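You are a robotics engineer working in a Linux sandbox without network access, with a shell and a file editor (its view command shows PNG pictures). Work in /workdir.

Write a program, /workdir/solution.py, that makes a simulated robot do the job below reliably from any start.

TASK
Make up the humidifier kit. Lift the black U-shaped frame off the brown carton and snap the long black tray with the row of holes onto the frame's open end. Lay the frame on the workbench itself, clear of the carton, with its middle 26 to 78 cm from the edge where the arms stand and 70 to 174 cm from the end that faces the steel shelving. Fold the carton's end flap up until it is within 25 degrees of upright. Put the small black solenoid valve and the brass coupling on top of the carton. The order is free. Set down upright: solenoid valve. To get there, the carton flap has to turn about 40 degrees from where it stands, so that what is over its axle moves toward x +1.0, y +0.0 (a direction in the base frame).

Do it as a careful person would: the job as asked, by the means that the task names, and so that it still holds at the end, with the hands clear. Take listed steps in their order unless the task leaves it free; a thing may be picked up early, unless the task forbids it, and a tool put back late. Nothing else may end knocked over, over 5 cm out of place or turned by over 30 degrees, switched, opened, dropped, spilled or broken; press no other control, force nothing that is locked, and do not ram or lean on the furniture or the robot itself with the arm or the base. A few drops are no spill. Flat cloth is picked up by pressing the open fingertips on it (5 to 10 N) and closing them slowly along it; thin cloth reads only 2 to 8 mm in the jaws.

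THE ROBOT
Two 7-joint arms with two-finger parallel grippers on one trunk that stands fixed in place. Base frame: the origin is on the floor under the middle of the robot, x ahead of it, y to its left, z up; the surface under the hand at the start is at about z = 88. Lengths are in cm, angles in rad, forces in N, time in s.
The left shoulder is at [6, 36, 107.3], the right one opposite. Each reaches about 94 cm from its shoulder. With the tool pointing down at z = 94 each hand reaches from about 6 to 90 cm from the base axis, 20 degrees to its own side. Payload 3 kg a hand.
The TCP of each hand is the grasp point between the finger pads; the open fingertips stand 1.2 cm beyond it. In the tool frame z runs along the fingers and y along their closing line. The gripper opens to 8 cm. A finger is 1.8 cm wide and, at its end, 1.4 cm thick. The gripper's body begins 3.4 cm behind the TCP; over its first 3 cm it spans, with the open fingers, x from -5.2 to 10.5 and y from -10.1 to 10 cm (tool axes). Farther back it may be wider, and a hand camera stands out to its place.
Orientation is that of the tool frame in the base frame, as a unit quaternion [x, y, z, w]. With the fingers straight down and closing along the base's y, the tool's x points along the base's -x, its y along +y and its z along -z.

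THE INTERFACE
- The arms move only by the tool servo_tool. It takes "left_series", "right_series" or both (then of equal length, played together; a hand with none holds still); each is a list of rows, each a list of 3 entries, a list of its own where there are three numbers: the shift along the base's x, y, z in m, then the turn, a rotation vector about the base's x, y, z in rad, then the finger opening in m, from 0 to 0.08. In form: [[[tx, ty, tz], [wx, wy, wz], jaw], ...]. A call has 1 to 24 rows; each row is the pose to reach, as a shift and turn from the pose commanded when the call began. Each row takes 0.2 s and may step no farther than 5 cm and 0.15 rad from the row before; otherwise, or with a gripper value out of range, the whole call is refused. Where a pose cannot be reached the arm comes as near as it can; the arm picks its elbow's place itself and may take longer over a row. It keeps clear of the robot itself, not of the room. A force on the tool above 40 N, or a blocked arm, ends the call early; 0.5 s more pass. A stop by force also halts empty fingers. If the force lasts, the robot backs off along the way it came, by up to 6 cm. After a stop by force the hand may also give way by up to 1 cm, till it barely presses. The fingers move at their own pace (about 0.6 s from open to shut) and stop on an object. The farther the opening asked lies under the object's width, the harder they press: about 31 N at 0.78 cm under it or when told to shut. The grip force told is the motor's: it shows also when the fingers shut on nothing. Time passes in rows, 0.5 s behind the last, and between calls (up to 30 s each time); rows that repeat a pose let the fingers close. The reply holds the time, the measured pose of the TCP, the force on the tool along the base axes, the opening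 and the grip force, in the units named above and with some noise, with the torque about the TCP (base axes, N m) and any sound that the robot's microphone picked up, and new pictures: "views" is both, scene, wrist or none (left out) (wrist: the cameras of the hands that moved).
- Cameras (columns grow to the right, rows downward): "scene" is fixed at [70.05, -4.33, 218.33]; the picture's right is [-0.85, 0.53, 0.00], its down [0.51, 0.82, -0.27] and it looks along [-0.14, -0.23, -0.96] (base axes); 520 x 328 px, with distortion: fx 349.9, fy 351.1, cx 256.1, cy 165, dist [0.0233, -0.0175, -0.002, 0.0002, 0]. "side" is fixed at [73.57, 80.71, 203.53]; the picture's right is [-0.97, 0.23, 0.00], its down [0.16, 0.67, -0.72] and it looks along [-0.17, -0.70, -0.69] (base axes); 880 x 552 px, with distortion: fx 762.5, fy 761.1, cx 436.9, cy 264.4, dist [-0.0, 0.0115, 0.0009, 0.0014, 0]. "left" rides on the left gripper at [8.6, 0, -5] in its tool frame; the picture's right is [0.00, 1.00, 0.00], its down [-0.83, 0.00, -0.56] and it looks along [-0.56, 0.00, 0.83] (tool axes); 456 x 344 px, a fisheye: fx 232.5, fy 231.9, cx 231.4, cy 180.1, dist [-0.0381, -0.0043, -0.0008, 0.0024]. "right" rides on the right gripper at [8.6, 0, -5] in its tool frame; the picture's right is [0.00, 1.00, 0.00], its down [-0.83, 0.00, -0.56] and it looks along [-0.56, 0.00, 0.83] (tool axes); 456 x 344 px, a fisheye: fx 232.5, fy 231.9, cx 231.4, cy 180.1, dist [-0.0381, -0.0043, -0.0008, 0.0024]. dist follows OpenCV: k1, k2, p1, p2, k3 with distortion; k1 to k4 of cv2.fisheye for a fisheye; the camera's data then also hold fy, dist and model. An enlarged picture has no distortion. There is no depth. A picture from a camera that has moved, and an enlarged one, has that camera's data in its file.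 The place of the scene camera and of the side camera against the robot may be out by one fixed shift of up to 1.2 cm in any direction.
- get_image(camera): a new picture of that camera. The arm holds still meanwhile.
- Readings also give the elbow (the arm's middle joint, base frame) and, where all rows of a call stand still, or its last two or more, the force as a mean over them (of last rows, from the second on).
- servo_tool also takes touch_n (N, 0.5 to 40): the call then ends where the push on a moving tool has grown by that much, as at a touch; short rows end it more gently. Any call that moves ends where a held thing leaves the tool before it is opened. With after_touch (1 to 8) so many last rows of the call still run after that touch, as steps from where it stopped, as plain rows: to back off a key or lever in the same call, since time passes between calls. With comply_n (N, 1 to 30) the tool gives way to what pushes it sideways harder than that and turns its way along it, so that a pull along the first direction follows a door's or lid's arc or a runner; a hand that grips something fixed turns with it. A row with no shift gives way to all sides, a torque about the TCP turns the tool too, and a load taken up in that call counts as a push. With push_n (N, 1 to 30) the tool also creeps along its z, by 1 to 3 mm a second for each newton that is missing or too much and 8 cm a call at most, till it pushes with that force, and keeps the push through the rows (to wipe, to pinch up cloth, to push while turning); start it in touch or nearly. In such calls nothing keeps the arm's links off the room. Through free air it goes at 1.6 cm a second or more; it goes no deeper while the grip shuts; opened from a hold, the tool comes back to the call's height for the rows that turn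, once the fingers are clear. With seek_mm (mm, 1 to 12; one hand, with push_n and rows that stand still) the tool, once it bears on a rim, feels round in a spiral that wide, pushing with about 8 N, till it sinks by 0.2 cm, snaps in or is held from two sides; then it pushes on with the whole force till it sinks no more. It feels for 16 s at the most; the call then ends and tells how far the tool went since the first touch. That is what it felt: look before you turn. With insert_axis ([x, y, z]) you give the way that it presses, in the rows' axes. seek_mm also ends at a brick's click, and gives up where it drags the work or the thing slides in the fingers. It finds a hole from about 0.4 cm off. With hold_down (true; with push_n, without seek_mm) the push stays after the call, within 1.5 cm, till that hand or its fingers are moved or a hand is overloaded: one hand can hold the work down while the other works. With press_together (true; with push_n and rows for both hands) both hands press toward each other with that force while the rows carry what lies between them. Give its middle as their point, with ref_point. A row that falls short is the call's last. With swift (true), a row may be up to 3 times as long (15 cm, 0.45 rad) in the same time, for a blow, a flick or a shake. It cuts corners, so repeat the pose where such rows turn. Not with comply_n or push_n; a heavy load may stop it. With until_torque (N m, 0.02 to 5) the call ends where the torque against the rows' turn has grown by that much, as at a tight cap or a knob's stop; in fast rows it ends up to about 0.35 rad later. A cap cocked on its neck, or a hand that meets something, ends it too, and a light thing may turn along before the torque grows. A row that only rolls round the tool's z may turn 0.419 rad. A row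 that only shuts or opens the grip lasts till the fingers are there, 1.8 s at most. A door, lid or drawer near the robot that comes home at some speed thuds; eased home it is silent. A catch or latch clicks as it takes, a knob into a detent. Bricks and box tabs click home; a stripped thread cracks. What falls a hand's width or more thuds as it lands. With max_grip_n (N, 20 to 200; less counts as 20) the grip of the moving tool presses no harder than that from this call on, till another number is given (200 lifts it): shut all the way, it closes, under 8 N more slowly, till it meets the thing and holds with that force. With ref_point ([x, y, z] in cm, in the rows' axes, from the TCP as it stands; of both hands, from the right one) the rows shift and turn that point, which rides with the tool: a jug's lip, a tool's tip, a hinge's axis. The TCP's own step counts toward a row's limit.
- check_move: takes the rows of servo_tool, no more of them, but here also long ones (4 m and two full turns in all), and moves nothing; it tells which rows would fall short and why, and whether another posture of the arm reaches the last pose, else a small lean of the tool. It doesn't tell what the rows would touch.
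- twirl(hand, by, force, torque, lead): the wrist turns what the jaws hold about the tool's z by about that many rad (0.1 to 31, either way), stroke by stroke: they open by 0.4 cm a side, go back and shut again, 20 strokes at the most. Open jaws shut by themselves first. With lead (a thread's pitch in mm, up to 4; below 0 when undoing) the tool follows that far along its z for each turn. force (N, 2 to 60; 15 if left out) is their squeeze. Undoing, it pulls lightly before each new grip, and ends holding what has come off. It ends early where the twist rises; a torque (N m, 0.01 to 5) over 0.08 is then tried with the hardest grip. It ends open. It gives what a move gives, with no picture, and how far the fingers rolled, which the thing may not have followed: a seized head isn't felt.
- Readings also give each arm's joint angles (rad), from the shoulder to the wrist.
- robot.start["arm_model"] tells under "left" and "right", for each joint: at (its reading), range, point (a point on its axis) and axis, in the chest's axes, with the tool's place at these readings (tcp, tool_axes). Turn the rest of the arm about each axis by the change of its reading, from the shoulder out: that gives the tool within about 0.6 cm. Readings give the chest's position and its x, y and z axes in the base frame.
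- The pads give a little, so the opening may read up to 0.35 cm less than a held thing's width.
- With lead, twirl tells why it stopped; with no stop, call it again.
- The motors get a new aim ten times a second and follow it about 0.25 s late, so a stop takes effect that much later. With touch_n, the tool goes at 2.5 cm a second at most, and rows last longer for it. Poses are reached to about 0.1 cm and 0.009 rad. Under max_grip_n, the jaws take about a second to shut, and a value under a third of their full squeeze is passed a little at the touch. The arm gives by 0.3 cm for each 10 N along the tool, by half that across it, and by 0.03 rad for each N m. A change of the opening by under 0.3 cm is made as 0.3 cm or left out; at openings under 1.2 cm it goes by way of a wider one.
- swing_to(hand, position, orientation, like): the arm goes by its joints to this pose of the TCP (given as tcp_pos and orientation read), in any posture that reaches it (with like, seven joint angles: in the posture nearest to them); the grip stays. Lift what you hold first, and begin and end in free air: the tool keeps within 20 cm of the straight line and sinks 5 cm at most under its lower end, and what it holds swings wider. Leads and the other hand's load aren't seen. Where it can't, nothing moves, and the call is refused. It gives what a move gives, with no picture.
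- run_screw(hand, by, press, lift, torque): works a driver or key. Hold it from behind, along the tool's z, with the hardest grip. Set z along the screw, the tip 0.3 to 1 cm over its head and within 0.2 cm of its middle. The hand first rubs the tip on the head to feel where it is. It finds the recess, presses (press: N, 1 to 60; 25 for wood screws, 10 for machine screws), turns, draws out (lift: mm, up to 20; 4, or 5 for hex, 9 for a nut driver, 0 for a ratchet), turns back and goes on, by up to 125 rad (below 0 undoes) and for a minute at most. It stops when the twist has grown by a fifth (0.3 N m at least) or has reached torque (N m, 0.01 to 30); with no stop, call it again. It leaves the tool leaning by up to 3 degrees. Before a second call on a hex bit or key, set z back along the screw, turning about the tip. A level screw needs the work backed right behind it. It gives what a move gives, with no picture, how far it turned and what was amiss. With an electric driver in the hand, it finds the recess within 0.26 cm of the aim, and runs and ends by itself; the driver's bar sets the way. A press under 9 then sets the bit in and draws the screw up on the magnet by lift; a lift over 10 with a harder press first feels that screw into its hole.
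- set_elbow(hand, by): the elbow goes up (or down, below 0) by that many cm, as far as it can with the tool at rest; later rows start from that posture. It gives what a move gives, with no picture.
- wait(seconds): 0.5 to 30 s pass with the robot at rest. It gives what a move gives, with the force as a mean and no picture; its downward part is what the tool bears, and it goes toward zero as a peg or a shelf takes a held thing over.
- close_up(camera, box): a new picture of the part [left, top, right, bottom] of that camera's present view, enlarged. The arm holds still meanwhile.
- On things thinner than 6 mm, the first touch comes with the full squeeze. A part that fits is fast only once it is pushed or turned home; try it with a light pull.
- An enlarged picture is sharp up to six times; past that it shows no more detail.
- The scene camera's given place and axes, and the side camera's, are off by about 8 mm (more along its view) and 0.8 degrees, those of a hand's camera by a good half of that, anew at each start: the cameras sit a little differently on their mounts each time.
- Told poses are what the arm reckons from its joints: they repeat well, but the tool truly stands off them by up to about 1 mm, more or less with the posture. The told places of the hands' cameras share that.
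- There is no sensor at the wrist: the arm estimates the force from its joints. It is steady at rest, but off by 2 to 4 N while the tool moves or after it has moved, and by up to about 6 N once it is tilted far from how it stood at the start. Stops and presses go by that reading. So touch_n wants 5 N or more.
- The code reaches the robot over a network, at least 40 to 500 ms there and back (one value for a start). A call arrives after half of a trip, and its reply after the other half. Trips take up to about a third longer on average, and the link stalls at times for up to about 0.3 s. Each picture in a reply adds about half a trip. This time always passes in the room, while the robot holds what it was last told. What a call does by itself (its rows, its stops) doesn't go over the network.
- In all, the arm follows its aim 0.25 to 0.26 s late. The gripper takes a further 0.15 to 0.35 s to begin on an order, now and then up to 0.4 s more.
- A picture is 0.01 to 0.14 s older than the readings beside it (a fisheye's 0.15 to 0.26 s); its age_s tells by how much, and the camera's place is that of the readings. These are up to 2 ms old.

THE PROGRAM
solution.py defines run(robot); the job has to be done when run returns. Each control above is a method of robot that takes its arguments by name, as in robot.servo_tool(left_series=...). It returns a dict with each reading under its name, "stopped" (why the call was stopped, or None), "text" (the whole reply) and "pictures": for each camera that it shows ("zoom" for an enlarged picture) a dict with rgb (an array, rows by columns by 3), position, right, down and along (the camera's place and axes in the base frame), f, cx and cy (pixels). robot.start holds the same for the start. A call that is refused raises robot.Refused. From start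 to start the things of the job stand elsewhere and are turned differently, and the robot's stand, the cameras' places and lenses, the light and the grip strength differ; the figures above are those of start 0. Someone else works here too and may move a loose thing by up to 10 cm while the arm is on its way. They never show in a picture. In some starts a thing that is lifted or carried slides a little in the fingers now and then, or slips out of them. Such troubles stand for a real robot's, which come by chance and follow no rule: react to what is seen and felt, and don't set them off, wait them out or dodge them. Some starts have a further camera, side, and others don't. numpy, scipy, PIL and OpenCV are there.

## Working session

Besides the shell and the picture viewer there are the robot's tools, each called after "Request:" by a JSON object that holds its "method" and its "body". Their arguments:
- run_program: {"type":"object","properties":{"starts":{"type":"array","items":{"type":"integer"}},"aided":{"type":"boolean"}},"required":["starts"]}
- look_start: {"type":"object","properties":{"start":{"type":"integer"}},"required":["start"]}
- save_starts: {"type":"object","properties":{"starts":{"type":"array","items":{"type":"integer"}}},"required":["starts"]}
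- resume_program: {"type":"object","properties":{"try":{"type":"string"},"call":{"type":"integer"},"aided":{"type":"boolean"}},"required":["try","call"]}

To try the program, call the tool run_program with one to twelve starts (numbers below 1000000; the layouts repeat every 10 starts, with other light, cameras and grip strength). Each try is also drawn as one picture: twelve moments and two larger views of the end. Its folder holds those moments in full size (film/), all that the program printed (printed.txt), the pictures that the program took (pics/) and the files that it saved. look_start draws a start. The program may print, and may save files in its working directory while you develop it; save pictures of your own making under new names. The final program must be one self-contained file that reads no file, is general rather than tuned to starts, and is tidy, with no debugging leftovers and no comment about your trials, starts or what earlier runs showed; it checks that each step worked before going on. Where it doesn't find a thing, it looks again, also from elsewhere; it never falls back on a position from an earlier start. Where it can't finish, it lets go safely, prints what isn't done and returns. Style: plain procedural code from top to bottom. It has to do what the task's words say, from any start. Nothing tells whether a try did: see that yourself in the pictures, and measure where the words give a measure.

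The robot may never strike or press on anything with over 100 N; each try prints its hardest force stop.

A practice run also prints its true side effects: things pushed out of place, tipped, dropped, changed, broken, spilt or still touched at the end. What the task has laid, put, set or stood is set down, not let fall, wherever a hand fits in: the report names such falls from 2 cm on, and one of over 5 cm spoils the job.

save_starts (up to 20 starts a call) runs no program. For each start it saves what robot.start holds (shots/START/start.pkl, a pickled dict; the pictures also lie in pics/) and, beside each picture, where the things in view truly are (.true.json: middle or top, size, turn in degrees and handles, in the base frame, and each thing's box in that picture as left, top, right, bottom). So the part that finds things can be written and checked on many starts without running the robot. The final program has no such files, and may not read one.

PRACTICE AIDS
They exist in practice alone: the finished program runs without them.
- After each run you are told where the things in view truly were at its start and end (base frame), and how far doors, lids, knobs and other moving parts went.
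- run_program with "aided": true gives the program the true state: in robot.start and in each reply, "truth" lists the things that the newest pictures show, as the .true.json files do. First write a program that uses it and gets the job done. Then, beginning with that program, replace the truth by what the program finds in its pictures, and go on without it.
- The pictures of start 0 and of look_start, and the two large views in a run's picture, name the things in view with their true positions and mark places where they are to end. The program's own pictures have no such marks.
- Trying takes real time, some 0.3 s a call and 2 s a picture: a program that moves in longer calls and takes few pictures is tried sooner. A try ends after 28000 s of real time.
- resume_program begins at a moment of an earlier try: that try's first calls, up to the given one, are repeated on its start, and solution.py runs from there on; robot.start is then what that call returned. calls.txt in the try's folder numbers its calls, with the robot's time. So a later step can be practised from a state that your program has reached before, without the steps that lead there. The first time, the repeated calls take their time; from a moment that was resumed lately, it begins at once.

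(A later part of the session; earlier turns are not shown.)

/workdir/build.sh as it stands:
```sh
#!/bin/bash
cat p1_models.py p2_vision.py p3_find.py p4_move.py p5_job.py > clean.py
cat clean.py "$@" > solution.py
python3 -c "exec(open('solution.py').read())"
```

```bash
cd /workdir && cat p5_job.py
```

```text
# ---------------------------------------------------------------- taking and setting down

# Per thing: the TCP's place in it, the usual opening, the widths to expect by closing direction, the turns that leave it
# looking the same, and the share of its outline that has to show from close above.
GRIPS = {
    "frame": dict(point=(0, 17.2, 2.25), opening=6, widths={0: (2.7, 3.3)}, flips=(0,), share=0.25),
    "tray": dict(point=(0, 0, 0.4), opening=8, widths={0: (4.3, 4.65)}, flips=(0, 180), share=0.38),
    "valve": dict(point=(0, 0, 4.3), opening=7, widths={90: (2.8, 3.6), 0: (2.7, 4.2)}, flips=(0,), share=0.4),
    "coupling": dict(point=(0, 0, 0.25), opening=8, widths={90: (4.8, 5.5), 0: (2.0, 3.3)}, flips=(0,), share=0.45),
}
GRIPS["kit"] = GRIPS["frame"]
ROOM, MISSED = {}, {}


def slant(pose):
    """How far the tool leans from pointing straight down."""
    return 180 - tilt(pose)


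def off_bearing(hand, pose):
    return abs((heading((pose[0], pose[1] * DOWN.inv())) - bearing(hand, pose[0]) + 180) % 360 - 180)


def stands(name, grip):
    """Whether the hand stays off the surface when it sets the thing down upright in this grip."""
    return at(chain(upright(name, (0, 0, 0), 0), grip), np.vstack(hand_solids(GRIPS[name]["opening"])))[:, 2].min() > 0.2


def grips(hand, name, place, things):
    """Grips that keep clear of these things, the handiest first; small things have more of them, for tight places.

    Each is (the thing's pose, the tool's pose in the thing's frame, the opening, the range of widths to expect).
    """
    spec, ranked = GRIPS[name], []
    sides, leans, cramped = (0,), (0,), [(False, 0, 0)]
    if name in SMALL:
        sides, leans = (0, 180), range(-100, 101, 10)
        cramped += itertools.product([True], (0, -20, 20), (0, 0.4))
    for (rank, (way, widths)), flip, side, lean, (tight, skew, higher) in itertools.product(
            enumerate(spec["widths"].items()), spec["flips"], sides, leans, cramped):
        pose = chain(place, (np.zeros(3), turn("z", flip)))
        grip = withdrawn((np.array(spec["point"], float), turn("yz", lean, way + side + skew) * DOWN), higher)
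        grasp = chain(pose, grip)
        if slant(grasp) < 60:
            cost = (slant(grasp) / 30) ** 2 + (lean / 30) ** 2 + (off_bearing(hand, grasp) / 90) ** 2
            cost += rank + 3 * tight + abs(skew) / 5 + higher + 30 * (not stands(name, grip))
            ranked.append((cost, (pose, grip, widths[1] + 1.1 if tight else spec["opening"], widths), 0.25 if tight else 0.8))
    for _, option, gap in sorted(ranked, key=itemgetter(0)):
        grasp, solids = chain(*option[:2]), hand_solids(option[2])
        on_the_way = grasp, raised(grasp, 2), withdrawn(grasp, 2), withdrawn(grasp, 4)
        if headroom(solids, grasp) > 0.2 and all(elbowroom(solids, pose, things) > gap for pose in on_the_way):
            yield option


def hover(name, pose, grip):
    """The tool's pose just short of the grip, with the fingertips a little above the thing."""
    grasp = chain(pose, grip)
    return withdrawn(grasp, (body(name, pose)[:, 2].max() + 2.7 - grasp[0][2]) / max(np.cos(np.radians(slant(grasp))), 0.6))


def still_there(picture, name, pose):
    """The thing's pose as seen just before the grip. A row of holes looks alike when shifted, so that is tried too.

    A thing that was missed here before, and has since been found here again, is taken to be there.
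    """
    share, seen = judged([picture], name, pose, FLAT / 2)
    shifts = HOLE_PITCH * np.array([-2, -1, 1, 2]) if name == "tray" else []
    rivals = [judged([picture], name, (at(pose, (shift, 0, 0)), pose[1]), FLAT)[0] - 0.04 for shift in shifts]
    if share > max([GRIPS[name]["share"]] + rivals) and np.linalg.norm(seen[0] - pose[0]) < 1.2:
        return seen
    if np.linalg.norm(MISSED.pop(name, np.inf) - pose[0]) < 1:
        return pose
    MISSED[name] = pose[0]
    raise Setback(f"the {name} is no longer where it was")


def take(robot, hand, name):
    options = list(itertools.islice(grips(hand, name, PLACES[name], besides(name)), 60))
    set_jaw(robot, hand, min([option[2] for option in options], default=8))
    pose, grip, opening, widths = options[go(robot, hand, [[hover(name, *o[:2]), chain(*o[:2])] for o in options])]
    set_jaw(robot, hand, opening)
    seen = still_there(photo(robot, hand), name, pose)
    move(robot, hand, hover(name, seen, grip), 1)
    if not move(robot, hand, chain(seen, grip), 0.4, touch_n=8):
        raise Setback(f"the fingers met something on their way to the {name}")
    set_jaw(robot, hand, 0)
    if not widths[0] < NOW[hand + "_width"] < widths[1]:
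        let_go(robot, hand, opening)
        raise Setback(f"the fingers did not close on the {name} as they should")
    HELD[hand] = name, inverse(grip)
    move(robot, hand, raised(tool(hand), 3.2), 0.7)


def let_go(robot, hand, opening):
    HELD.pop(hand, None)
    set_jaw(robot, hand, opening)
    move(robot, hand, withdrawn(tool(hand), 5), 1.5)


def set_down(robot, hand, spots):
    """Sets the held thing down in the first of these poses that the hand can get it to."""
    name, seat = HELD[hand]
    solids = hand_solids(GRIPS[name]["opening"])
    spots = [spot for spot in spots if elbowroom(solids, chain(spot, inverse(seat)), besides(name, "carton")) > 1.5][:60]
    goals = [chain(spot, inverse(seat)) for spot in spots]
    chosen = go(robot, hand, [[raised(goal, 3.2), goal] for goal in goals])
    move(robot, hand, raised(goals[chosen], -0.3), 0.15, touch_n=6)
    PLACES[name] = spots[chosen]
    DROPPED.discard(name)
    let_go(robot, hand, GRIPS[name]["opening"])


def free_spots(hand, name, places, yaws, gap, cost):
    """Poses of the held thing at these places that leave a gap to the other things, the cheapest first.

    They are upright if the grip allows it, and else turned so that a better grip comes in handy.
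    """
    model, ranked = SHAPES[name], []
    grip = better = inverse(HELD[hand][1])
    stance = resting(model, model["rests"][0] if stands(name, grip) else PLACES[name][1])
    if not stands(name, grip):
        better = next(grips(hand, name, (places[0] + stance[0], stance[1]), {}), (None, grip))[1]
    for place, yaw in itertools.product(places, yaws):
        spot = chain((place, turn("z", yaw)), stance)
        grasp = chain(spot, grip)
        if np.linalg.norm(grasp[0][:2] - SHOULDERS[hand]) < 80 and off_bearing(hand, grasp) < 110:
            ranked.append((cost(spot) + off_bearing(hand, chain(spot, better)) / 15, spot))
    things = besides(name) if places[0][2] == BENCH else besides(name, "carton")
    return [spot for _, spot in sorted(ranked, key=itemgetter(0))[:1500] if elbowroom([model["corners"]], spot, things) > gap]


def clutter(name, pose):
    """The share of the ground under a pose that did not look like bare bench in the survey."""
    low, high = SHAPES[name]["corners"].min(0) - 2, SHAPES[name]["corners"].max(0) + 2
    ground = at(pose, box(np.linspace(low[0], high[0], 12), np.linspace(low[1], high[1], 12), (0,)))
    return 1 - np.nan_to_num(sample(ROOM["bare"], np.float32(ground[None, :, 1::-1] + (100, 0)))).mean()


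def zone(margin):
    """Where the frame's middle has to lie, as ranges of x and y."""
    edge, end = ROOM["edge"], ROOM["end"]
    return (edge + 26 + margin, edge + 78 - margin), (end - 174 + margin, end - 70 - margin)


def put_on_bench(robot, hand):
    """Sets the held thing down on free bench nearby; the frame goes where it has to end."""
    name = HELD[hand][0]
    here = PLACES[name][0]
    if name in ("frame", "kit"):
        (xs, ys), yaws, gap = zone(6), range(-30, 61, 15), 3
    else:
        (xs, ys), yaws, gap = ((ROOM["edge"] + 18, 75), (-70, 35)), range(0, 360, 30), 4 if name == "tray" else 9
    places = box(np.arange(*xs, 1.5), np.arange(*ys, 4), (BENCH,))
    set_down(robot, hand, free_spots(hand, name, places, yaws, gap,
                                     lambda spot: np.linalg.norm(spot[0] - here) + 40 * clutter(name, spot)))


def topple(robot, hand, name):
    """Tips a thing that no grip can right, by pushing its top with the side of the shut fingers, if there is room."""
    place, rotation = PLACES[name]
    corners, across = body(name, PLACES[name]), unit(rotation.apply([0, 1, 0]) * (1, 1, 0))
    top = corners[corners[:, 2] > corners[:, 2].max() - 0.5].mean(0)
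    toward_feet, away = sorted((across, -across), key=lambda push: push @ rotation.apply(UP))
    strokes = []
    for push, side in itertools.product([toward_feet, away] if name in SMALL else [toward_feet], (0, 180)):
        wrist = turn("z", np.degrees(np.arctan2(push[1], push[0])) + side) * DOWN
        room = elbowroom([SHAPES[name]["corners"]], (place + 4 * push, rotation), besides(name))
        if room > 0 and off_bearing(hand, (top, wrist)) <= 90:
            strokes.append([(top + ahead * push + rise * UP, wrist) for ahead, rise in ((-4.5, -0.6), (-0.9, -0.6), (4.6, 0.2))])
    set_jaw(robot, hand, 0)
    chosen = travel(robot, hand, strokes)
    if chosen is not None:
        for pose in strokes[chosen][1:]:
            move(robot, hand, pose, 0.4, touch_n=10)
        move(robot, hand, raised(tool(hand), 8), 2)
    return chosen is not None


# ---------------------------------------------------------------- the steps of the job

def get_bearings(robot):
    """Learns how the cameras sit, and where the things and the bench's edges are."""
    for hand in OTHER:
        set_jaw(robot, hand, 8)
        park(robot, hand)
    for hand in OTHER:
        learn_mount(photo(robot, hand))
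    left = survey(robot, "left")
    for name in ("frame", "carton"):
        recognise(left, name, 34)
    right = survey(robot, "right")
    for name in ("coupling", "tray", "valve"):
        recognise(right, name, 34)
    ROOM["edge"] = edge = straight_edge(right, np.arange(12, 45, 0.4), np.arange(-70.0, -20), 0)
    ROOM["end"] = straight_edge(left, edge + np.arange(3.0, 48), np.arange(50, 125, 0.4), 1)
    ground = plane_grid(np.arange(0.0, 125), np.arange(-100.0, 100), BENCH)
    ROOM["bare"] = np.max([np.nan_to_num(sample(picture["maps"], pixels(picture, lens(picture), ground))[..., 3])
                           for picture in left + right], axis=0)
    for name, pose in PLACES.items():
        ROOM["bare"][np.all(np.abs(at(inverse(pose), ground.reshape(-1, 3)))[:, :2]
                            < SHAPES[name]["corners"].max(0)[:2] + 3, axis=1).reshape(ground.shape[:2])] = 1
    return True


def fold_flap(robot):
    """Pushes the flap up with the side of the shut fingers."""
    locate(robot, "carton")
    carton = PLACES["carton"]
    pictures = look(robot, "right", at(carton, (-14.8, 0, 0)), 30, aims(10, heading(carton)))
    if pictures:
        PLACES["carton"] = carton = judged(pictures, "carton", carton, FLAT / 3)[1]
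        if flap_angle(pictures[0]) < 23:
            return True
    start, end = ((at(carton, FLAP_AXLE + (x, 0, 3.4)), turn("z", heading(carton)) * DOWN) for x in (-6.5, -2.0))
    if elbowroom(hand_solids(0), end, besides("carton")) < 0.5:
        raise Setback("something is in the way at the flap")
    set_jaw(robot, "right", 0)
    go(robot, "right", [[start, end]])
    move(robot, "right", end, 0.35)
    move(robot, "right", start, 1)
    move(robot, "right", raised(start, 12), 3)
    return False


def hold_frame(robot):
    """Holds the frame level over the carton, with room for the other hand at its open end and over the tray."""
    carton = PLACES["carton"][0]
    y = max(carton[1] + 1, body("tray", PLACES["tray"])[:, 1].max() + 30.5)
    place = np.array([np.clip(carton[0] + 3, 48, 58), y, BENCH + 17.5])
    if np.linalg.norm(PLACES["frame"][0] - place) > 2:
        go(robot, "left", [[chain((place, turn("z", 0)), inverse(HELD["left"][1]))]])


def measure_frame(robot):
    """Finds the held frame with the other hand's camera."""
    target = at(PLACES["frame"], (-5, -17.5, 0))
    pictures = [picture for roll in (0, 35)
                for picture in look(robot, "right", target, 26, [turn("yx", lean, roll) * DOWN for lean in (25, 13)])]
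    if len(pictures) < 2:
        raise Setback("there is no room to look at the frame")
    share, pose = polished(pictures, "frame", PLACES["frame"], np.array([0.5, 0.3, 0.8, 3, 3, 1.5]), tool("left")[0])
    if share < SURE:
        raise Setback("the frame is not to be seen in the hand")
    PLACES["frame"] = fit(pictures, SHAPES["frame"], pose, besides("frame"), LOOSE, spans=(3, 2.5, 2, 2))
    HELD["left"] = "frame", chain(inverse(tool("left")), PLACES["frame"])


def slide_in(robot, frame, offset):
    """Leads the tray between the frame's arms in short steps, and tells whether it got in without shifting the frame."""
    def goal(short):
        seat = TRAY_SEAT[0] + (offset[0], -short, offset[1]), TRAY_SEAT[1]
        return chain(chain(frame, seat), inverse(HELD["right"][1]))

    move(robot, "right", goal(5.5), 1)
    rest = tool("left")[0]
    for short in np.arange(4.9, 1.6, -0.35):
        move(robot, "right", goal(short), 1)
        if (tool("left")[0] - rest)[1] > 0.05:
            move(robot, "right", goal(5.5), 0.5)
            return False
    return True


def press_home(robot, inward):
    """Pushes until the snap is heard, then eases off; the other arm's give tells how hard the push is."""
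    rest, snapped = tool("left")[0], False
    for _ in range(30):
        nudge(robot, "right", 0.25 * inward)
        snapped = "snap" in NOW["text"]
        if snapped or -np.dot(NOW["right_wrist_force"], inward) > 36 or (tool("left")[0] - rest) @ inward > 1.5:
            break
    for _ in range(3):
        nudge(robot, "right", -1.7 * max((tool("left")[0] - rest) @ inward - 0.03, 0) * inward)
        snapped = snapped or "snap" in NOW["text"]
    return snapped


def snap_tray(robot):
    """Snaps the tray into the frame that the other hand holds, and lets go of it."""
    frame = PLACES["frame"]
    seated = chain(chain(frame, TRAY_SEAT), inverse(HELD["right"][1]))
    go(robot, "right", [[withdrawn(seated, 8), seated]])
    offsets = (0, 0), (0, -0.3), (0, 0.3), (0.25, 0), (-0.25, 0), (0, -0.6)
    if not any(slide_in(robot, frame, offset) for offset in offsets) or not press_home(robot, frame[1].apply([0, 1, 0])):
        move(robot, "right", withdrawn(tool("right"), 7), 0.7)
        raise Setback("the tray did not snap on")
    HELD["left"], PLACES["kit"] = ("kit", HELD["left"][1]), PLACES.pop("frame")
    del HELD["right"], PLACES["tray"]
    # The frame sags under the tray's weight; the fingers follow it so as not to catch the flanges.
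    around_tray = chain(inverse(tool("left")), tool("right"))
    set_jaw(robot, "right", 8)
    move(robot, "right", chain(tool("left"), around_tray), 0.3)
    move(robot, "right", withdrawn(tool("right"), 4), 0.4)
    move(robot, "right", withdrawn(tool("right"), 6), 2)


def join(robot):
    if "left" in HELD:
        hold_frame(robot)
    locate(robot, "tray")
    if tilt(PLACES["tray"]) > 30:
        if tilt(PLACES["tray"]) > 120 or not topple(robot, "right", "tray"):
            raise Setback("the tray cannot be put back on its feet")
        return
    for name in SMALL:
        if name in PLACES and not any(grips("right", "tray", PLACES["tray"], {name: PLACES[name]})):
            locate(robot, name)
            take(robot, "right", name)
            put_on_bench(robot, "right")
            return
    if "left" not in HELD:
        locate(robot, "frame")
        take(robot, "left", "frame")
    hold_frame(robot)
    measure_frame(robot)
    take(robot, "right", "tray")
    snap_tray(robot)


def make_kit(robot):
    """Snaps the tray on the frame and lays them on the bench."""
    if "kit" not in PLACES:
        join(robot)
        return False
    if "left" not in HELD:
        locate(robot, "kit")
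        pose = PLACES["kit"]
        in_zone = all(low < value < high for value, (low, high) in zip(pose[0], zone(3)))
        clear = elbowroom([SHAPES["kit"]["corners"]], pose, besides("kit", *SMALL)) > 1
        if in_zone and clear and tilt(pose) < 4 and "kit" not in DROPPED:
            return True
        take(robot, "left", "kit")
    park(robot, "right")
    put_on_bench(robot, "left")
    return False


def put_on_carton(robot, name, place, most_tilt):
    locate(robot, name)
    if on_carton(PLACES[name][0], 3.5) and tilt(PLACES[name]) < most_tilt and name not in DROPPED:
        return True
    hand, wanted = hand_for(name), at(PLACES["carton"], place)
    if tilt(PLACES[name]) > max(most_tilt, 97) and topple(robot, hand, name):
        return False
    take(robot, hand, name)
    if tilt(PLACES[name]) > most_tilt and not stands(name, inverse(HELD[hand][1])):
        put_on_bench(robot, hand)
        return False
    # Drawn in first, the load doesn't pass over the frame that lies beyond the carton.
    travel(robot, hand, [[(np.minimum(tool(hand)[0], (wanted[0], np.inf, np.inf)), tool(hand)[1])]])
    places = at(PLACES["carton"], box(np.arange(-10, 11, 2.5), (-5, 0, 5), (0,)))
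    set_down(robot, hand, free_spots(hand, name, places, range(0, 360, 30), 3, lambda spot: np.linalg.norm(spot[0] - wanted)))
    return False


def put_coupling(robot):
    return put_on_carton(robot, "coupling", (-5, -5, 0), 180)


def put_valve(robot):
    return put_on_carton(robot, "valve", (7.5, 5, 0), 15)


def free_hands(robot, keep=()):
    """Sets down what the hands hold, but for the things to keep, and opens the empty ones clear of everything."""
    for hand in ("right", "left"):
        if hand not in HELD:
            if elbowroom(hand_solids(NOW[hand + "_width"]) + hand_solids(8), tool(hand), PLACES) < 1:
                let_go(robot, hand, JAWS[hand] or min(8, NOW[hand + "_width"] + 2))
            if JAWS[hand] < 8:
                set_jaw(robot, hand, 8)
        elif HELD[hand][0] not in keep:
            put_on_bench(robot, hand)


def finish(robot):
    free_hands(robot)
    for hand in OTHER:
        park(robot, hand)
    return True


def achieve(robot, step, tries):
    """Repeats a step until it finds its part of the job done, and tells whether it has."""
    for _ in range(tries):
        try:
            free_hands(robot, ("frame", "kit") if step is make_kit else ())
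            if step(robot):
                return True
        except (Setback, robot.Refused) as setback:
            print(f"Setback: {setback}.")
    return False


def run(robot):
    for memory in (MOUNTS, BENCH_COLOUR, PLACES, ROOM, MISSED, NOW, HELD, DROPPED):
        memory.clear()
    NOW.update(robot.start)
    JAWS.update(left=8, right=8)
    steps = {"the flap is not up": (fold_flap, 4), "the frame is not laid with the tray on it": (make_kit, 12),
             "the valve is not on the carton": (put_valve, 8), "the coupling is not on the carton": (put_coupling, 8)}
    undone = list(steps)
    if achieve(robot, get_bearings, 3):
        for _ in range(2):
            undone = [words for words, (step, tries) in steps.items() if not achieve(robot, step, tries)]
    achieve(robot, finish, 3)
    print("Not done: " + "; ".join(undone) + "." if undone else "The kit is made up.")
```

```bash
cd /workdir && cat e14.py; cat mkprobe.py; cat dbg.py; cat dl.py
```

```text
def truth(robot):
    send(robot,'right',[tool('right')]*2,views='both');t=NOW['truth'];t={o['name']:o for o in (t['things'] if isinstance(t,dict) else t)}.get('solenoid valve')
    return t and (t['centre'],t['tilt'])
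def probe(robot):
  rng=np.random.default_rng(SEED)
  for k in range(9):
    try:
        free_hands(robot);locate(robot,'valve');os=[o for o in grips('right','valve',PLACES['valve'],besides('valve')) if o[2]>6 and o[3][1]<4 and 35<slant(o[1])<55][:8]
        if not os: tell('stuck');break
        set_jaw(robot,'right',7);o=os[go(robot,'right',[[hover('valve',*o[:2]),chain(*o[:2])] for o in os])]
        move(robot,'right',chain(*o[:2]),.5);set_jaw(robot,'right',0);HELD['right']='valve',inverse(o[1]);move(robot,'right',raised(tool('right'),3.2),.7)
        gs=[]
        while len(gs)<10:
            r=turn('xyz',rng.uniform(-35,35),rng.uniform(-60,60),rng.uniform(-80,80))*DOWN;g=(np.array([rng.uniform(45,72),rng.uniform(-50,-26),100]),r)
            g=raised(g,rng.uniform(3.2,5)-headroom(hand_solids(7)+[body('valve',HELD['right'][1])],g))
            if tilt(chain(g,HELD['right'][1]))>80: gs.append([g])
        go(robot,'right',gs);HELD.clear();set_jaw(robot,'right',8);PLACES['valve']=settled('valve',tool('right'));DROPPED.add('valve')
        move(robot,'right',raised(tool('right'),8),3);park(robot,'right');a=truth(robot)
    except Exception as e: a=repr(e)
    say('=== dropped',a);t=NOW['time']
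    tell(a,'->',achieve(robot,put_valve,8),truth(robot),round(NOW['time']-t))
SEED=1
"""usage: mkprobe.py RUN PIC probe.py  -> solution.py with the state of that picture and run() = probe(robot)"""
import sys,pickle,base64,zlib,subprocess,numpy as np
subprocess.run(['./build.sh','dbg.py'])
D=pickle.load(open(f'runs/{sys.argv[1]}/data.pkl','rb'));d=D['log'][int(sys.argv[2])]
room=dict(D['room']);room['bare']=np.round(room['bare'],1).astype(np.float32)
pl=lambda p:(p[0].tolist(),p[1].as_quat().tolist())
st=dict(mounts={h:{k:v.tolist() for k,v in m.items()} for h,m in d['mounts'].items()},colour={h:c.tolist() for h,c in d['colour'].items()},
  places={n:pl(p) for n,p in d['places'].items()},held={h:(n,pl(p)) for h,(n,p) in d['held'].items()},room={k:np.asarray(v).tolist() for k,v in room.items()})
blob=base64.b64encode(zlib.compress(pickle.dumps(st)))
s=open('solution.py').read()+f'''
import base64,zlib
def restore(robot):
    st=pickle.loads(zlib.decompress(base64.b64decode({blob!r})))
    up=lambda p:(np.array(p[0]),Rotation.from_quat(p[1]))
    MOUNTS.update({{h:{{k:np.array(v) for k,v in m.items()}} for h,m in st['mounts'].items()}})
    BENCH_COLOUR.update({{h:np.float32(c) for h,c in st['colour'].items()}})
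    PLACES.update({{n:up(p) for n,p in st['places'].items()}});HELD.update({{h:(n,up(p)) for h,(n,p) in st['held'].items()}})
    ROOM.update(st['room']);ROOM['bare']=np.float32(ROOM['bare'])
    NOW.update(robot.start);JAWS.update({{h:0 if h in HELD else round(NOW[h+'_width']) for h in OTHER}})
def _run(robot):
    restore(robot);probe(robot)
def tell(*a): __import__('sys').stdout.write(' '.join(map(str,a))+'\\n')
'''+open(sys.argv[3]).read()
open('solution.py','w').write(s)


# ======== DEBUG
import pickle, time
NAMES={'frame':'new pad frame','kit':'new pad frame','tray':'clean distribution tray','valve':'solenoid valve','coupling':'brass coupling','carton':'water panel carton'}
LOG=[];TRUTH={};EV=[]
def show(ps): return f"{np.round(ps[0],2).tolist()} {np.round(ps[1].as_euler('xyz',degrees=True),1).tolist()}"
def terr(n,ps):
    t=TRUTH.get(NAMES[n])
    if not t: return ''
    c={'carton':(0,0,-2.5),'valve':(0,0,2.95)}.get(n,(0,0,0))
    return f" err{np.round(at(ps,c)-t['centre'],2).tolist()} y{t['yaw']} t{t['tilt']}"
OUT=[]
def print(*a,end='\n'): OUT.append(' '.join(map(str,a))+end)
def say(*a): print(f"[{NOW.get('time',0):.0f}|{len(LOG)}|c{CALLS[0]}]",*a)
CALLS=[0]
class Counted:
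    def __init__(s,r): s.r=r;s.start=r.start;s.Refused=r.Refused
    def __getattr__(s,k):
        CALLS[0]+=1;return getattr(s.r,k)
_photo=photo
def photo(robot,hand):
    p=_photo(robot,hand)
    t=NOW.get('truth')
    if t is not None:
        TRUTH.clear();TRUTH.update({o['name']:o for o in (t['things'] if isinstance(t,dict) else t)})
    p['n']=len(LOG)
    LOG.append(dict(raw=NOW['pictures'][hand],hand=hand,tool=tool(hand),jaw=NOW[hand+'_width'],truth=dict(TRUTH),places=dict(PLACES),held=dict(HELD),
        mounts={h:dict(m) for h,m in MOUNTS.items()},colour=dict(BENCH_COLOUR),time=NOW['time']))
    return p
_polished=polished;LAST=[]
def polished(pictures,name,guess,slack,pivot=None):
    r=_polished(pictures,name,guess,slack,pivot);LAST.append(r);return r
_recognise=recognise
def recognise(pictures,name,radius):
    LAST.clear();t=time.time();EV.append(('recognise',name,radius,[p['n'] for p in pictures],[p['aim'] for p in pictures],dict(PLACES)))
    r=_recognise(pictures,name,radius)
    say('rec',name,radius,r,[round(float(x[0]),2) for x in LAST] or round(float(LJ[0]),2),(show(PLACES[name])+terr(name,PLACES[name])) if r else '',f'{time.time()-t:.0f}s')
    return r
_judged=judged;LJ=[0]
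def judged(pictures,name,guess,slack):
    r=_judged(pictures,name,guess,slack);LJ[0]=r[0]
    if np.array_equal(slack,FLAT/2):
        EV.append(('hover',name,pictures[0]['n'],guess));say('hover',name,round(r[0],2),np.round(r[1][0]-guess[0],2).tolist(),terr(name,r[1]))
    return r
_measure_frame=measure_frame
def measure_frame(robot):
    LAST.clear();b=PLACES['frame']
    try:_measure_frame(robot)
    finally: EV.append(('air',len(LOG)-1,b));say('air',[round(float(x[0]),2) for x in LAST],'delta',show(chain(inverse(b),PLACES['frame'])),terr('frame',PLACES['frame']))
_slide_in=slide_in
def slide_in(robot,frame,offset):
    r=_slide_in(robot,frame,offset);say('slide',offset,r);return r
_nudge=nudge
def nudge(robot,hand,shift):
    _nudge(robot,hand,shift)
    TRACE.append(f"{-NOW['right_wrist_force'][1]:.0f}/{NOW['left_tcp_pos'][1]-NOW['right_tcp_pos'][1]:.2f}"+('S' if 'snap' in NOW['text'] else ''))
TRACE=[]
_press_home=press_home
def press_home(robot,inward):
    TRACE.clear()
    try: return _press_home(robot,inward)
    finally: say('press',' '.join(TRACE[5:]))
_snap_tray=snap_tray
def snap_tray(robot):
    _snap_tray(robot);say('snapped')
_move=move
def move(robot,hand,goal,pace,**o):
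    if pace==0.3: say('sag',np.round(goal[0]-tool(hand)[0],2).tolist())
    a=tool('left')[0];r=_move(robot,hand,goal,pace,**o)
    if pace==0.15: say('down',r,round(tool(hand)[0][2]-goal[0][2]-0.3,2),'w',NOW[hand+'_width'])
    if pace==0.4 and slant(goal)>70: say('out',np.round(tool('left')[0]-a,2).tolist())
    return r
_flap_angle=flap_angle
def flap_angle(p):
    r=_flap_angle(p);say('flap',r,TRUTH.get('carton flap',{}).get('now'));return r
_send=send
def send(robot,hand,poses,**o):
    try: return _send(robot,hand,poses,**o)
    finally:
        if NOW['stopped'] and not (o.get('touch_n')==6): say('STOP',hand,NOW['stopped'][:75],NOW[hand+'_tcp_pos'])
        if 'thud' in NOW['text']: say('thud')
_take=take
def take(robot,hand,name):
    _take(robot,hand,name);say('took',name,'w',NOW[hand+'_width'],'g',NOW[hand+'_grasp_force'],'slant',round(slant(tool(hand))),'lean',round(slant(HELD[hand][1])))
_set_down=set_down
def set_down(robot,hand,spots):
    n=HELD[hand][0];_set_down(robot,hand,spots);say('set',n,show(PLACES[n]))
_get_bearings=get_bearings
def get_bearings(robot):
    r=_get_bearings(robot);say('edges',round(ROOM['edge'],1),round(ROOM['end'],1));return r
_run=run
def run(robot):
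    t=time.time()
    try: _run(Counted(robot))
    finally:
        say('real',round(time.time()-t));pickle.dump(dict(log=LOG,ev=EV,room=ROOM),open('data.pkl','wb'))
        open('log.txt','w').write(''.join(OUT))
        import sys;sys.stdout.write(''.join(l for l in OUT if l.startswith(('Setback','Not done','The kit')))[-400:])
_topple=topple
def topple(robot,hand,name):
    r=_topple(robot,hand,name);say('topple',name,r);return r
import sys,pickle,time
exec(open('clean.py').read())
from ds import mont
NAMES={'frame':'new pad frame','kit':'new pad frame','tray':'clean distribution tray','valve':'solenoid valve','coupling':'brass coupling','carton':'water panel carton'}
def data(run): return pickle.load(open(f'runs/{run}/data.pkl','rb'))
def pic(D,i):
    d=D['log'][i];MOUNTS.clear();MOUNTS.update({h:dict(m) for h,m in d['mounts'].items()});BENCH_COLOUR.clear();BENCH_COLOUR.update(d['colour'])
    PLACES.clear();PLACES.update(d['places']);HELD.clear();HELD.update(d['held'])
    p=develop(d['raw'],d['hand'],d['tool'],d['jaw']);p['truth']=d['truth'];p['n']=i;return p
def draw(p,things,k=2,crop=None,g=0.7):
    im=(255*(p['rgb']/255.)**g).astype(np.uint8)
    im[np.isnan(p['maps'][...,0])]//=np.array([1,2,2],np.uint8)
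    im=cv2.resize(im,None,fx=k,fy=k,interpolation=cv2.INTER_CUBIC)
    cam=lens(p)
    for n,ps in things.items():
        m=outline(p,cam,SHAPES[n],ps,{a:b for a,b in things.items() if a!=n})
        for (u,v),t in zip(pixels(p,cam,m[0]),m[2]):
            cv2.circle(im,(int(((u+.5)*k-.5)*8),int(((v+.5)*k-.5)*8)),6,[(0,255,0),(255,0,0),(0,255,255)][t],-1,shift=3)
    if crop is not None:
        u,v=(pixels(p,cam,np.array(crop[0],float))*k).astype(int);h=crop[1]
        im=cv2.copyMakeBorder(im,h,h,h,h,0)[v:v+2*h,u:u+2*h]
    return im
def show(ps): return np.round(ps[0],2).tolist(),np.round(ps[1].as_euler('xyz',degrees=True),2).tolist()
if __name__=='__main__':
    D=data(sys.argv[1]);ids=[int(a) for a in sys.argv[3:]]
    ims=[]
    for i in ids:
        p=pic(D,i);ims.append(draw(p,dict(PLACES),k=1))
    mont(ims,ids,int(sys.argv[2]))
```

```bash
cd /workdir && ls runs | tail -8; cat runs/034_start52/log.txt | cut -c1-220 | head -90; ls runs/034_start52; cat runs/034_start52/calls.txt | tail -n +175 | cut -c1-200 | head -80
```

```text
030_start54
030_start55
030_start57
030_start58
031_start40
032_start52
033_start52
034_start52
[309|3|c11] rec valve 13 True 0.79 [54.82, -48.11, 88.0] [0.0, -0.0, 160.1] err[-0.08, -0.41, 0.05] y-19.0 t0 0s
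[328|3|c20] thud
[334|3|c24] === dropped ([59.2, -37.7, 89.7], 70)
[349|6|c33] rec valve 13 True [0.79, 0.66, 0.52, 0.8] [56.4, -38.83, 88.9] [70.0, -0.0, 110.1] err[-0.19, -0.18, 0.21] y-71.0 t70 8s
[364|7|c38] hover valve 0.69 [-0.02, 0.02, 0.0]  err[-0.21, -0.17, 0.21] y-71.0 t70
[372|7|c42] took valve w 3.19 g 50.1 slant 40 lean 30
[384|7|c47] down False -0.02 w 3.19
[388|7|c49] set valve [53.11, 3.32, 93.0] [0.0, 0.0, 120.0]
[403|10|c59] rec valve 13 True 0.92 [53.05, 3.27, 93.0] [0.0, -0.0, 120.2] err[-0.25, -0.23, 0.05] y-60.0 t0 0s
[419|13|c69] rec valve 13 True 0.92 [53.06, 3.27, 93.0] [-0.0, -0.0, 120.1] err[-0.24, -0.23, 0.05] y-60.0 t0 0s
[432|13|c78] === dropped Setback('the valve slipped out of the hand')
[451|16|c88] rec valve 13 True [0.84, 0.84, 0.36, 0.82] [53.1, 3.31, 93.0] [-0.0, 0.0, 119.1] err[-0.2, -0.19, 0.05] y-60.0 t0 8s
[466|17|c93] hover valve 0.75 [-0.01, -0.02, -0.0]  err[-0.2, -0.21, 0.05] y-60.0 t0
[473|17|c97] took valve w 3.19 g 50.4 slant 0 lean 0
[482|17|c102] down True -0.02 w 3.19
[485|17|c104] set valve [53.11, 3.32, 93.0] [0.0, 0.0, 120.0]
[501|20|c114] rec valve 13 True 0.92 [53.05, 3.2, 93.0] [0.0, -0.0, 120.4] err[-0.35, -0.2, 0.05] y-60.0 t0 0s
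[516|23|c124] rec valve 13 True 0.92 [53.04, 3.21, 93.0] [0.0, -0.0, 120.4] err[-0.36, -0.19, 0.05] y-60.0 t0 0s
[531|23|c133] === dropped Setback('the valve slipped out of the hand')
[552|26|c145] rec valve 13 True [0.84, 0.32, 0.29, 0.8] [53.1, 3.24, 93.0] [-0.0, 0.0, 119.4] err[-0.3, -0.16, 0.05] y-60.0 t0 8s
[567|27|c150] hover valve 0.77 [0.0, -0.06, -0.0]  err[-0.3, -0.21, 0.05] y-60.0 t0
[574|27|c154] took valve w 3.19 g 50.3 slant 0 lean 0
[582|27|c159] down False -0.0 w 3.19
[586|27|c161] set valve [53.11, 3.32, 93.0] [0.0, 0.0, 120.0]
[602|30|c171] rec valve 13 True 0.92 [53.12, 3.3, 93.0] [-0.0, 0.0, 120.0] err[-0.28, -0.2, 0.05] y-60.0 t0 0s
[617|33|c181] rec valve 13 True 0.91 [53.12, 3.3, 93.0] [-0.0, -0.0, 120.3] err[-0.28, -0.2, 0.05] y-60.0 t0 0s
[630|33|c190] === dropped Setback('the valve slipped out of the hand')
[649|36|c200] rec valve 13 True [0.82, 0.33, 0.29, 0.78] [53.16, 3.34, 93.0] [-0.0, -0.0, 119.7] err[-0.25, -0.16, 0.05] y-60.0 t0 7s
[663|37|c205] hover valve 0.75 [0.01, -0.05, 0.0]  err[-0.23, -0.2, 0.05] y-60.0 t0
[670|37|c209] took valve w 3.19 g 49.9 slant 0 lean 0
[678|37|c214] down False 0.07 w 3.19
[682|37|c216] set valve [53.11, 3.32, 93.0] [0.0, 0.0, 120.0]
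[697|40|c226] rec valve 13 True 0.9 [53.09, 3.37, 93.0] [0.0, -0.0, 119.8] err[-0.31, -0.23, 0.05] y-60.0 t0 0s
[712|43|c236] rec valve 13 True 0.9 [53.1, 3.36, 93.0] [0.0, -0.0, 120.3] err[-0.3, -0.24, 0.05] y-60.0 t0 0s
[726|43|c245] === dropped Setback('the valve slipped out of the hand')
[744|46|c255] rec valve 13 True [0.85, 0.85, 0.32, 0.83] [53.12, 3.39, 93.0] [0.0, -0.0, -60.6] err[-0.28, -0.21, 0.05] y-60.0 t0 8s
[759|47|c260] hover valve 0.73 [0.03, -0.01, 0.0]  err[-0.24, -0.23, 0.05] y-60.0 t0
[766|47|c264] took valve w 3.19 g 49.9 slant 0 lean 0
[775|47|c269] down False -0.04 w 3.19
[778|47|c271] set valve [53.11, 3.32, 93.0] [0.0, 0.0, -60.0]
[794|50|c281] rec valve 13 True 0.91 [52.98, 3.37, 93.0] [-0.0, 0.0, -59.7] err[-0.32, -0.13, 0.05] y-60.0 t0 0s
[809|53|c291] rec valve 13 True 0.92 [52.99, 3.35, 93.0] [-0.0, -0.0, -59.9] err[-0.31, -0.15, 0.05] y-60.0 t0 0s
[823|53|c300] === dropped Setback('the valve slipped out of the hand')
[841|56|c310] rec valve 13 True [0.86, 0.34, 0.3, 0.83] [53.02, 3.39, 93.0] [-0.0, 0.0, 118.9] err[-0.28, -0.11, 0.05] y-60.0 t0 7s
[855|57|c315] hover valve 0.73 [0.04, -0.03, -0.0]  err[-0.25, -0.15, 0.05] y-60.0 t0
[863|57|c319] took valve w 3.19 g 50.1 slant 0 lean 0
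[872|57|c324] down False -0.08 w 3.19
[875|57|c326] set valve [53.11, 3.32, 93.0] [0.0, 0.0, 120.0]
[891|60|c336] rec valve 13 True 0.91 [53.11, 3.23, 93.0] [0.0, -0.0, 120.1] err[-0.29, -0.17, 0.05] y-60.0 t0 0s
[906|63|c346] rec valve 13 True 0.93 [53.08, 3.26, 93.0] [0.0, -0.0, 120.6] err[-0.32, -0.14, 0.05] y-60.0 t0 0s
[920|63|c355] === dropped Setback('the valve slipped out of the hand')
[941|66|c367] rec valve 13 True [0.84, 0.84, 0.33, 0.8] [53.14, 3.29, 93.0] [0.0, 0.0, -61.0] err[-0.26, -0.11, 0.05] y-60.0 t0 8s
[956|67|c372] hover valve 0.75 [0.0, -0.04, -0.0]  err[-0.26, -0.15, 0.05] y-60.0 t0
[963|67|c376] took valve w 3.19 g 49.9 slant 0 lean 0
[972|67|c381] down False 0.04 w 3.19
[975|67|c383] set valve [53.11, 3.32, 93.0] [0.0, 0.0, -60.0]
[990|70|c393] rec valve 13 True 0.91 [53.12, 3.29, 93.0] [-0.0, 0.0, -59.3] err[-0.28, -0.21, 0.05] y-60.0 t0 0s
[1005|73|c403] rec valve 13 True 0.92 [53.11, 3.28, 93.0] [-0.0, -0.0, -59.6] err[-0.29, -0.22, 0.05] y-60.0 t0 0s
[1019|73|c412] === dropped Setback('the valve slipped out of the hand')
[1038|76|c422] rec valve 13 True [0.82, 0.82, 0.33, 0.77] [53.16, 3.32, 93.0] [0.0, 0.0, -60.2] err[-0.24, -0.18, 0.05] y-60.0 t0 8s
[1053|77|c427] hover valve 0.74 [-0.0, -0.05, -0.0]  err[-0.24, -0.23, 0.05] y-60.0 t0
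[1060|77|c431] took valve w 3.19 g 50.0 slant 0 lean 0
[1068|77|c436] down False 0.05 w 3.19
[1072|77|c438] set valve [53.11, 3.32, 93.0] [0.0, 0.0, -60.0]
[1087|80|c448] rec valve 13 True 0.91 [53.09, 3.37, 93.0] [-0.0, 0.0, -59.9] err[-0.31, -0.23, 0.05] y-60.0 t0 0s
[1103|83|c458] rec valve 13 True 0.9 [53.1, 3.37, 93.0] [-0.0, 0.0, -60.1] err[-0.3, -0.23, 0.05] y-60.0 t0 0s
[1116|83|c467] === dropped Setback('the valve slipped out of the hand')
[1134|86|c477] rec valve 13 True [0.86, 0.35, 0.3, 0.84] [53.13, 3.4, 93.0] [-0.0, -0.0, 119.5] err[-0.27, -0.2, 0.05] y-60.0 t0 6s
[1147|87|c482] hover valve 0.76 [0.02, -0.03, 0.0]  err[-0.26, -0.23, 0.05] y-60.0 t0
[1154|87|c486] took valve w 3.19 g 50.0 slant 0 lean 0
[1163|87|c491] down False -0.03 w 3.19
[1166|87|c493] set valve [53.11, 3.32, 93.0] [0.0, 0.0, 120.0]
[1182|90|c503] rec valve 13 True 0.91 [53.13, 3.31, 93.0] [0.0, -0.0, 120.4] err[-0.27, -0.19, 0.05] y-60.0 t0 0s
[1183|90|c504] real 911
calls.txt
data.pkl
film
film.png
log.txt
pics
printed.txt
solution.py
175 286.3 s check_move
176 286.4 s check_move
177 288.7 s servo_tool
178 289.7 s servo_tool
179 289.9 s check_move
180 294.3 s servo_tool
181 294.4 s check_move
182 297.8 s servo_tool
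183 298.8 s servo_tool
184 299.0 s check_move
185 303.6 s servo_tool
186 304.7 s servo_tool
187 304.8 s check_move
188 307.9 s servo_tool
189 308.9 s servo_tool
190 311.2 s servo_tool
191 311.3 s check_move
192 315.1 s servo_tool
193 318.1 s servo_tool
194 320.3 s servo_tool
195 321.9 s servo_tool
196 322.1 s check_move
197 326.3 s servo_tool
198 328.5 s servo_tool
199 329.7 s servo_tool
200 329.9 s check_move
201 333.3 s servo_tool
202 334.3 s servo_tool
203 334.5 s check_move
204 338.1 s servo_tool
205 339.1 s servo_tool
206 339.3 s check_move
207 343.9 s servo_tool
208 344.9 s servo_tool
209 345.1 s check_move
210 348.1 s servo_tool
211 349.1 s servo_tool
212 358.7 s servo_tool
213 358.8 s check_move
214 360.8 s servo_tool
215 362.6 s servo_tool
216 363.6 s servo_tool
217 364.5 s servo_tool
218 368.1 s servo_tool
219 369.9 s servo_tool
220 371.5 s servo_tool
221 371.6 s check_move
222 373.6 s servo_tool
223 373.9 s check_move
224 378.9 s servo_tool
225 384.4 s servo_tool
226 386.3 s servo_tool
227 387.7 s servo_tool
228 389.3 s servo_tool
229 389.4 s check_move
230 392.4 s servo_tool
231 393.4 s servo_tool
232 393.6 s check_move
233 398.2 s servo_tool
234 399.2 s servo_tool
235 399.3 s check_move
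236 402.3 s servo_tool
237 403.3 s servo_tool
238 404.5 s servo_tool
239 404.7 s check_move
240 407.7 s servo_tool
241 408.7 s servo_tool
242 408.9 s check_move
243 413.5 s servo_tool
244 414.5 s servo_tool
245 414.6 s check_move
246 417.6 s servo_tool
247 418.6 s servo_tool
248 420.8 s servo_tool
249 420.9 s check_move
250 421.0 s check_move
251 421.1 s check_move
252 426.5 s servo_tool
253 428.2 s servo_tool
254 429.2 s servo_tool
```

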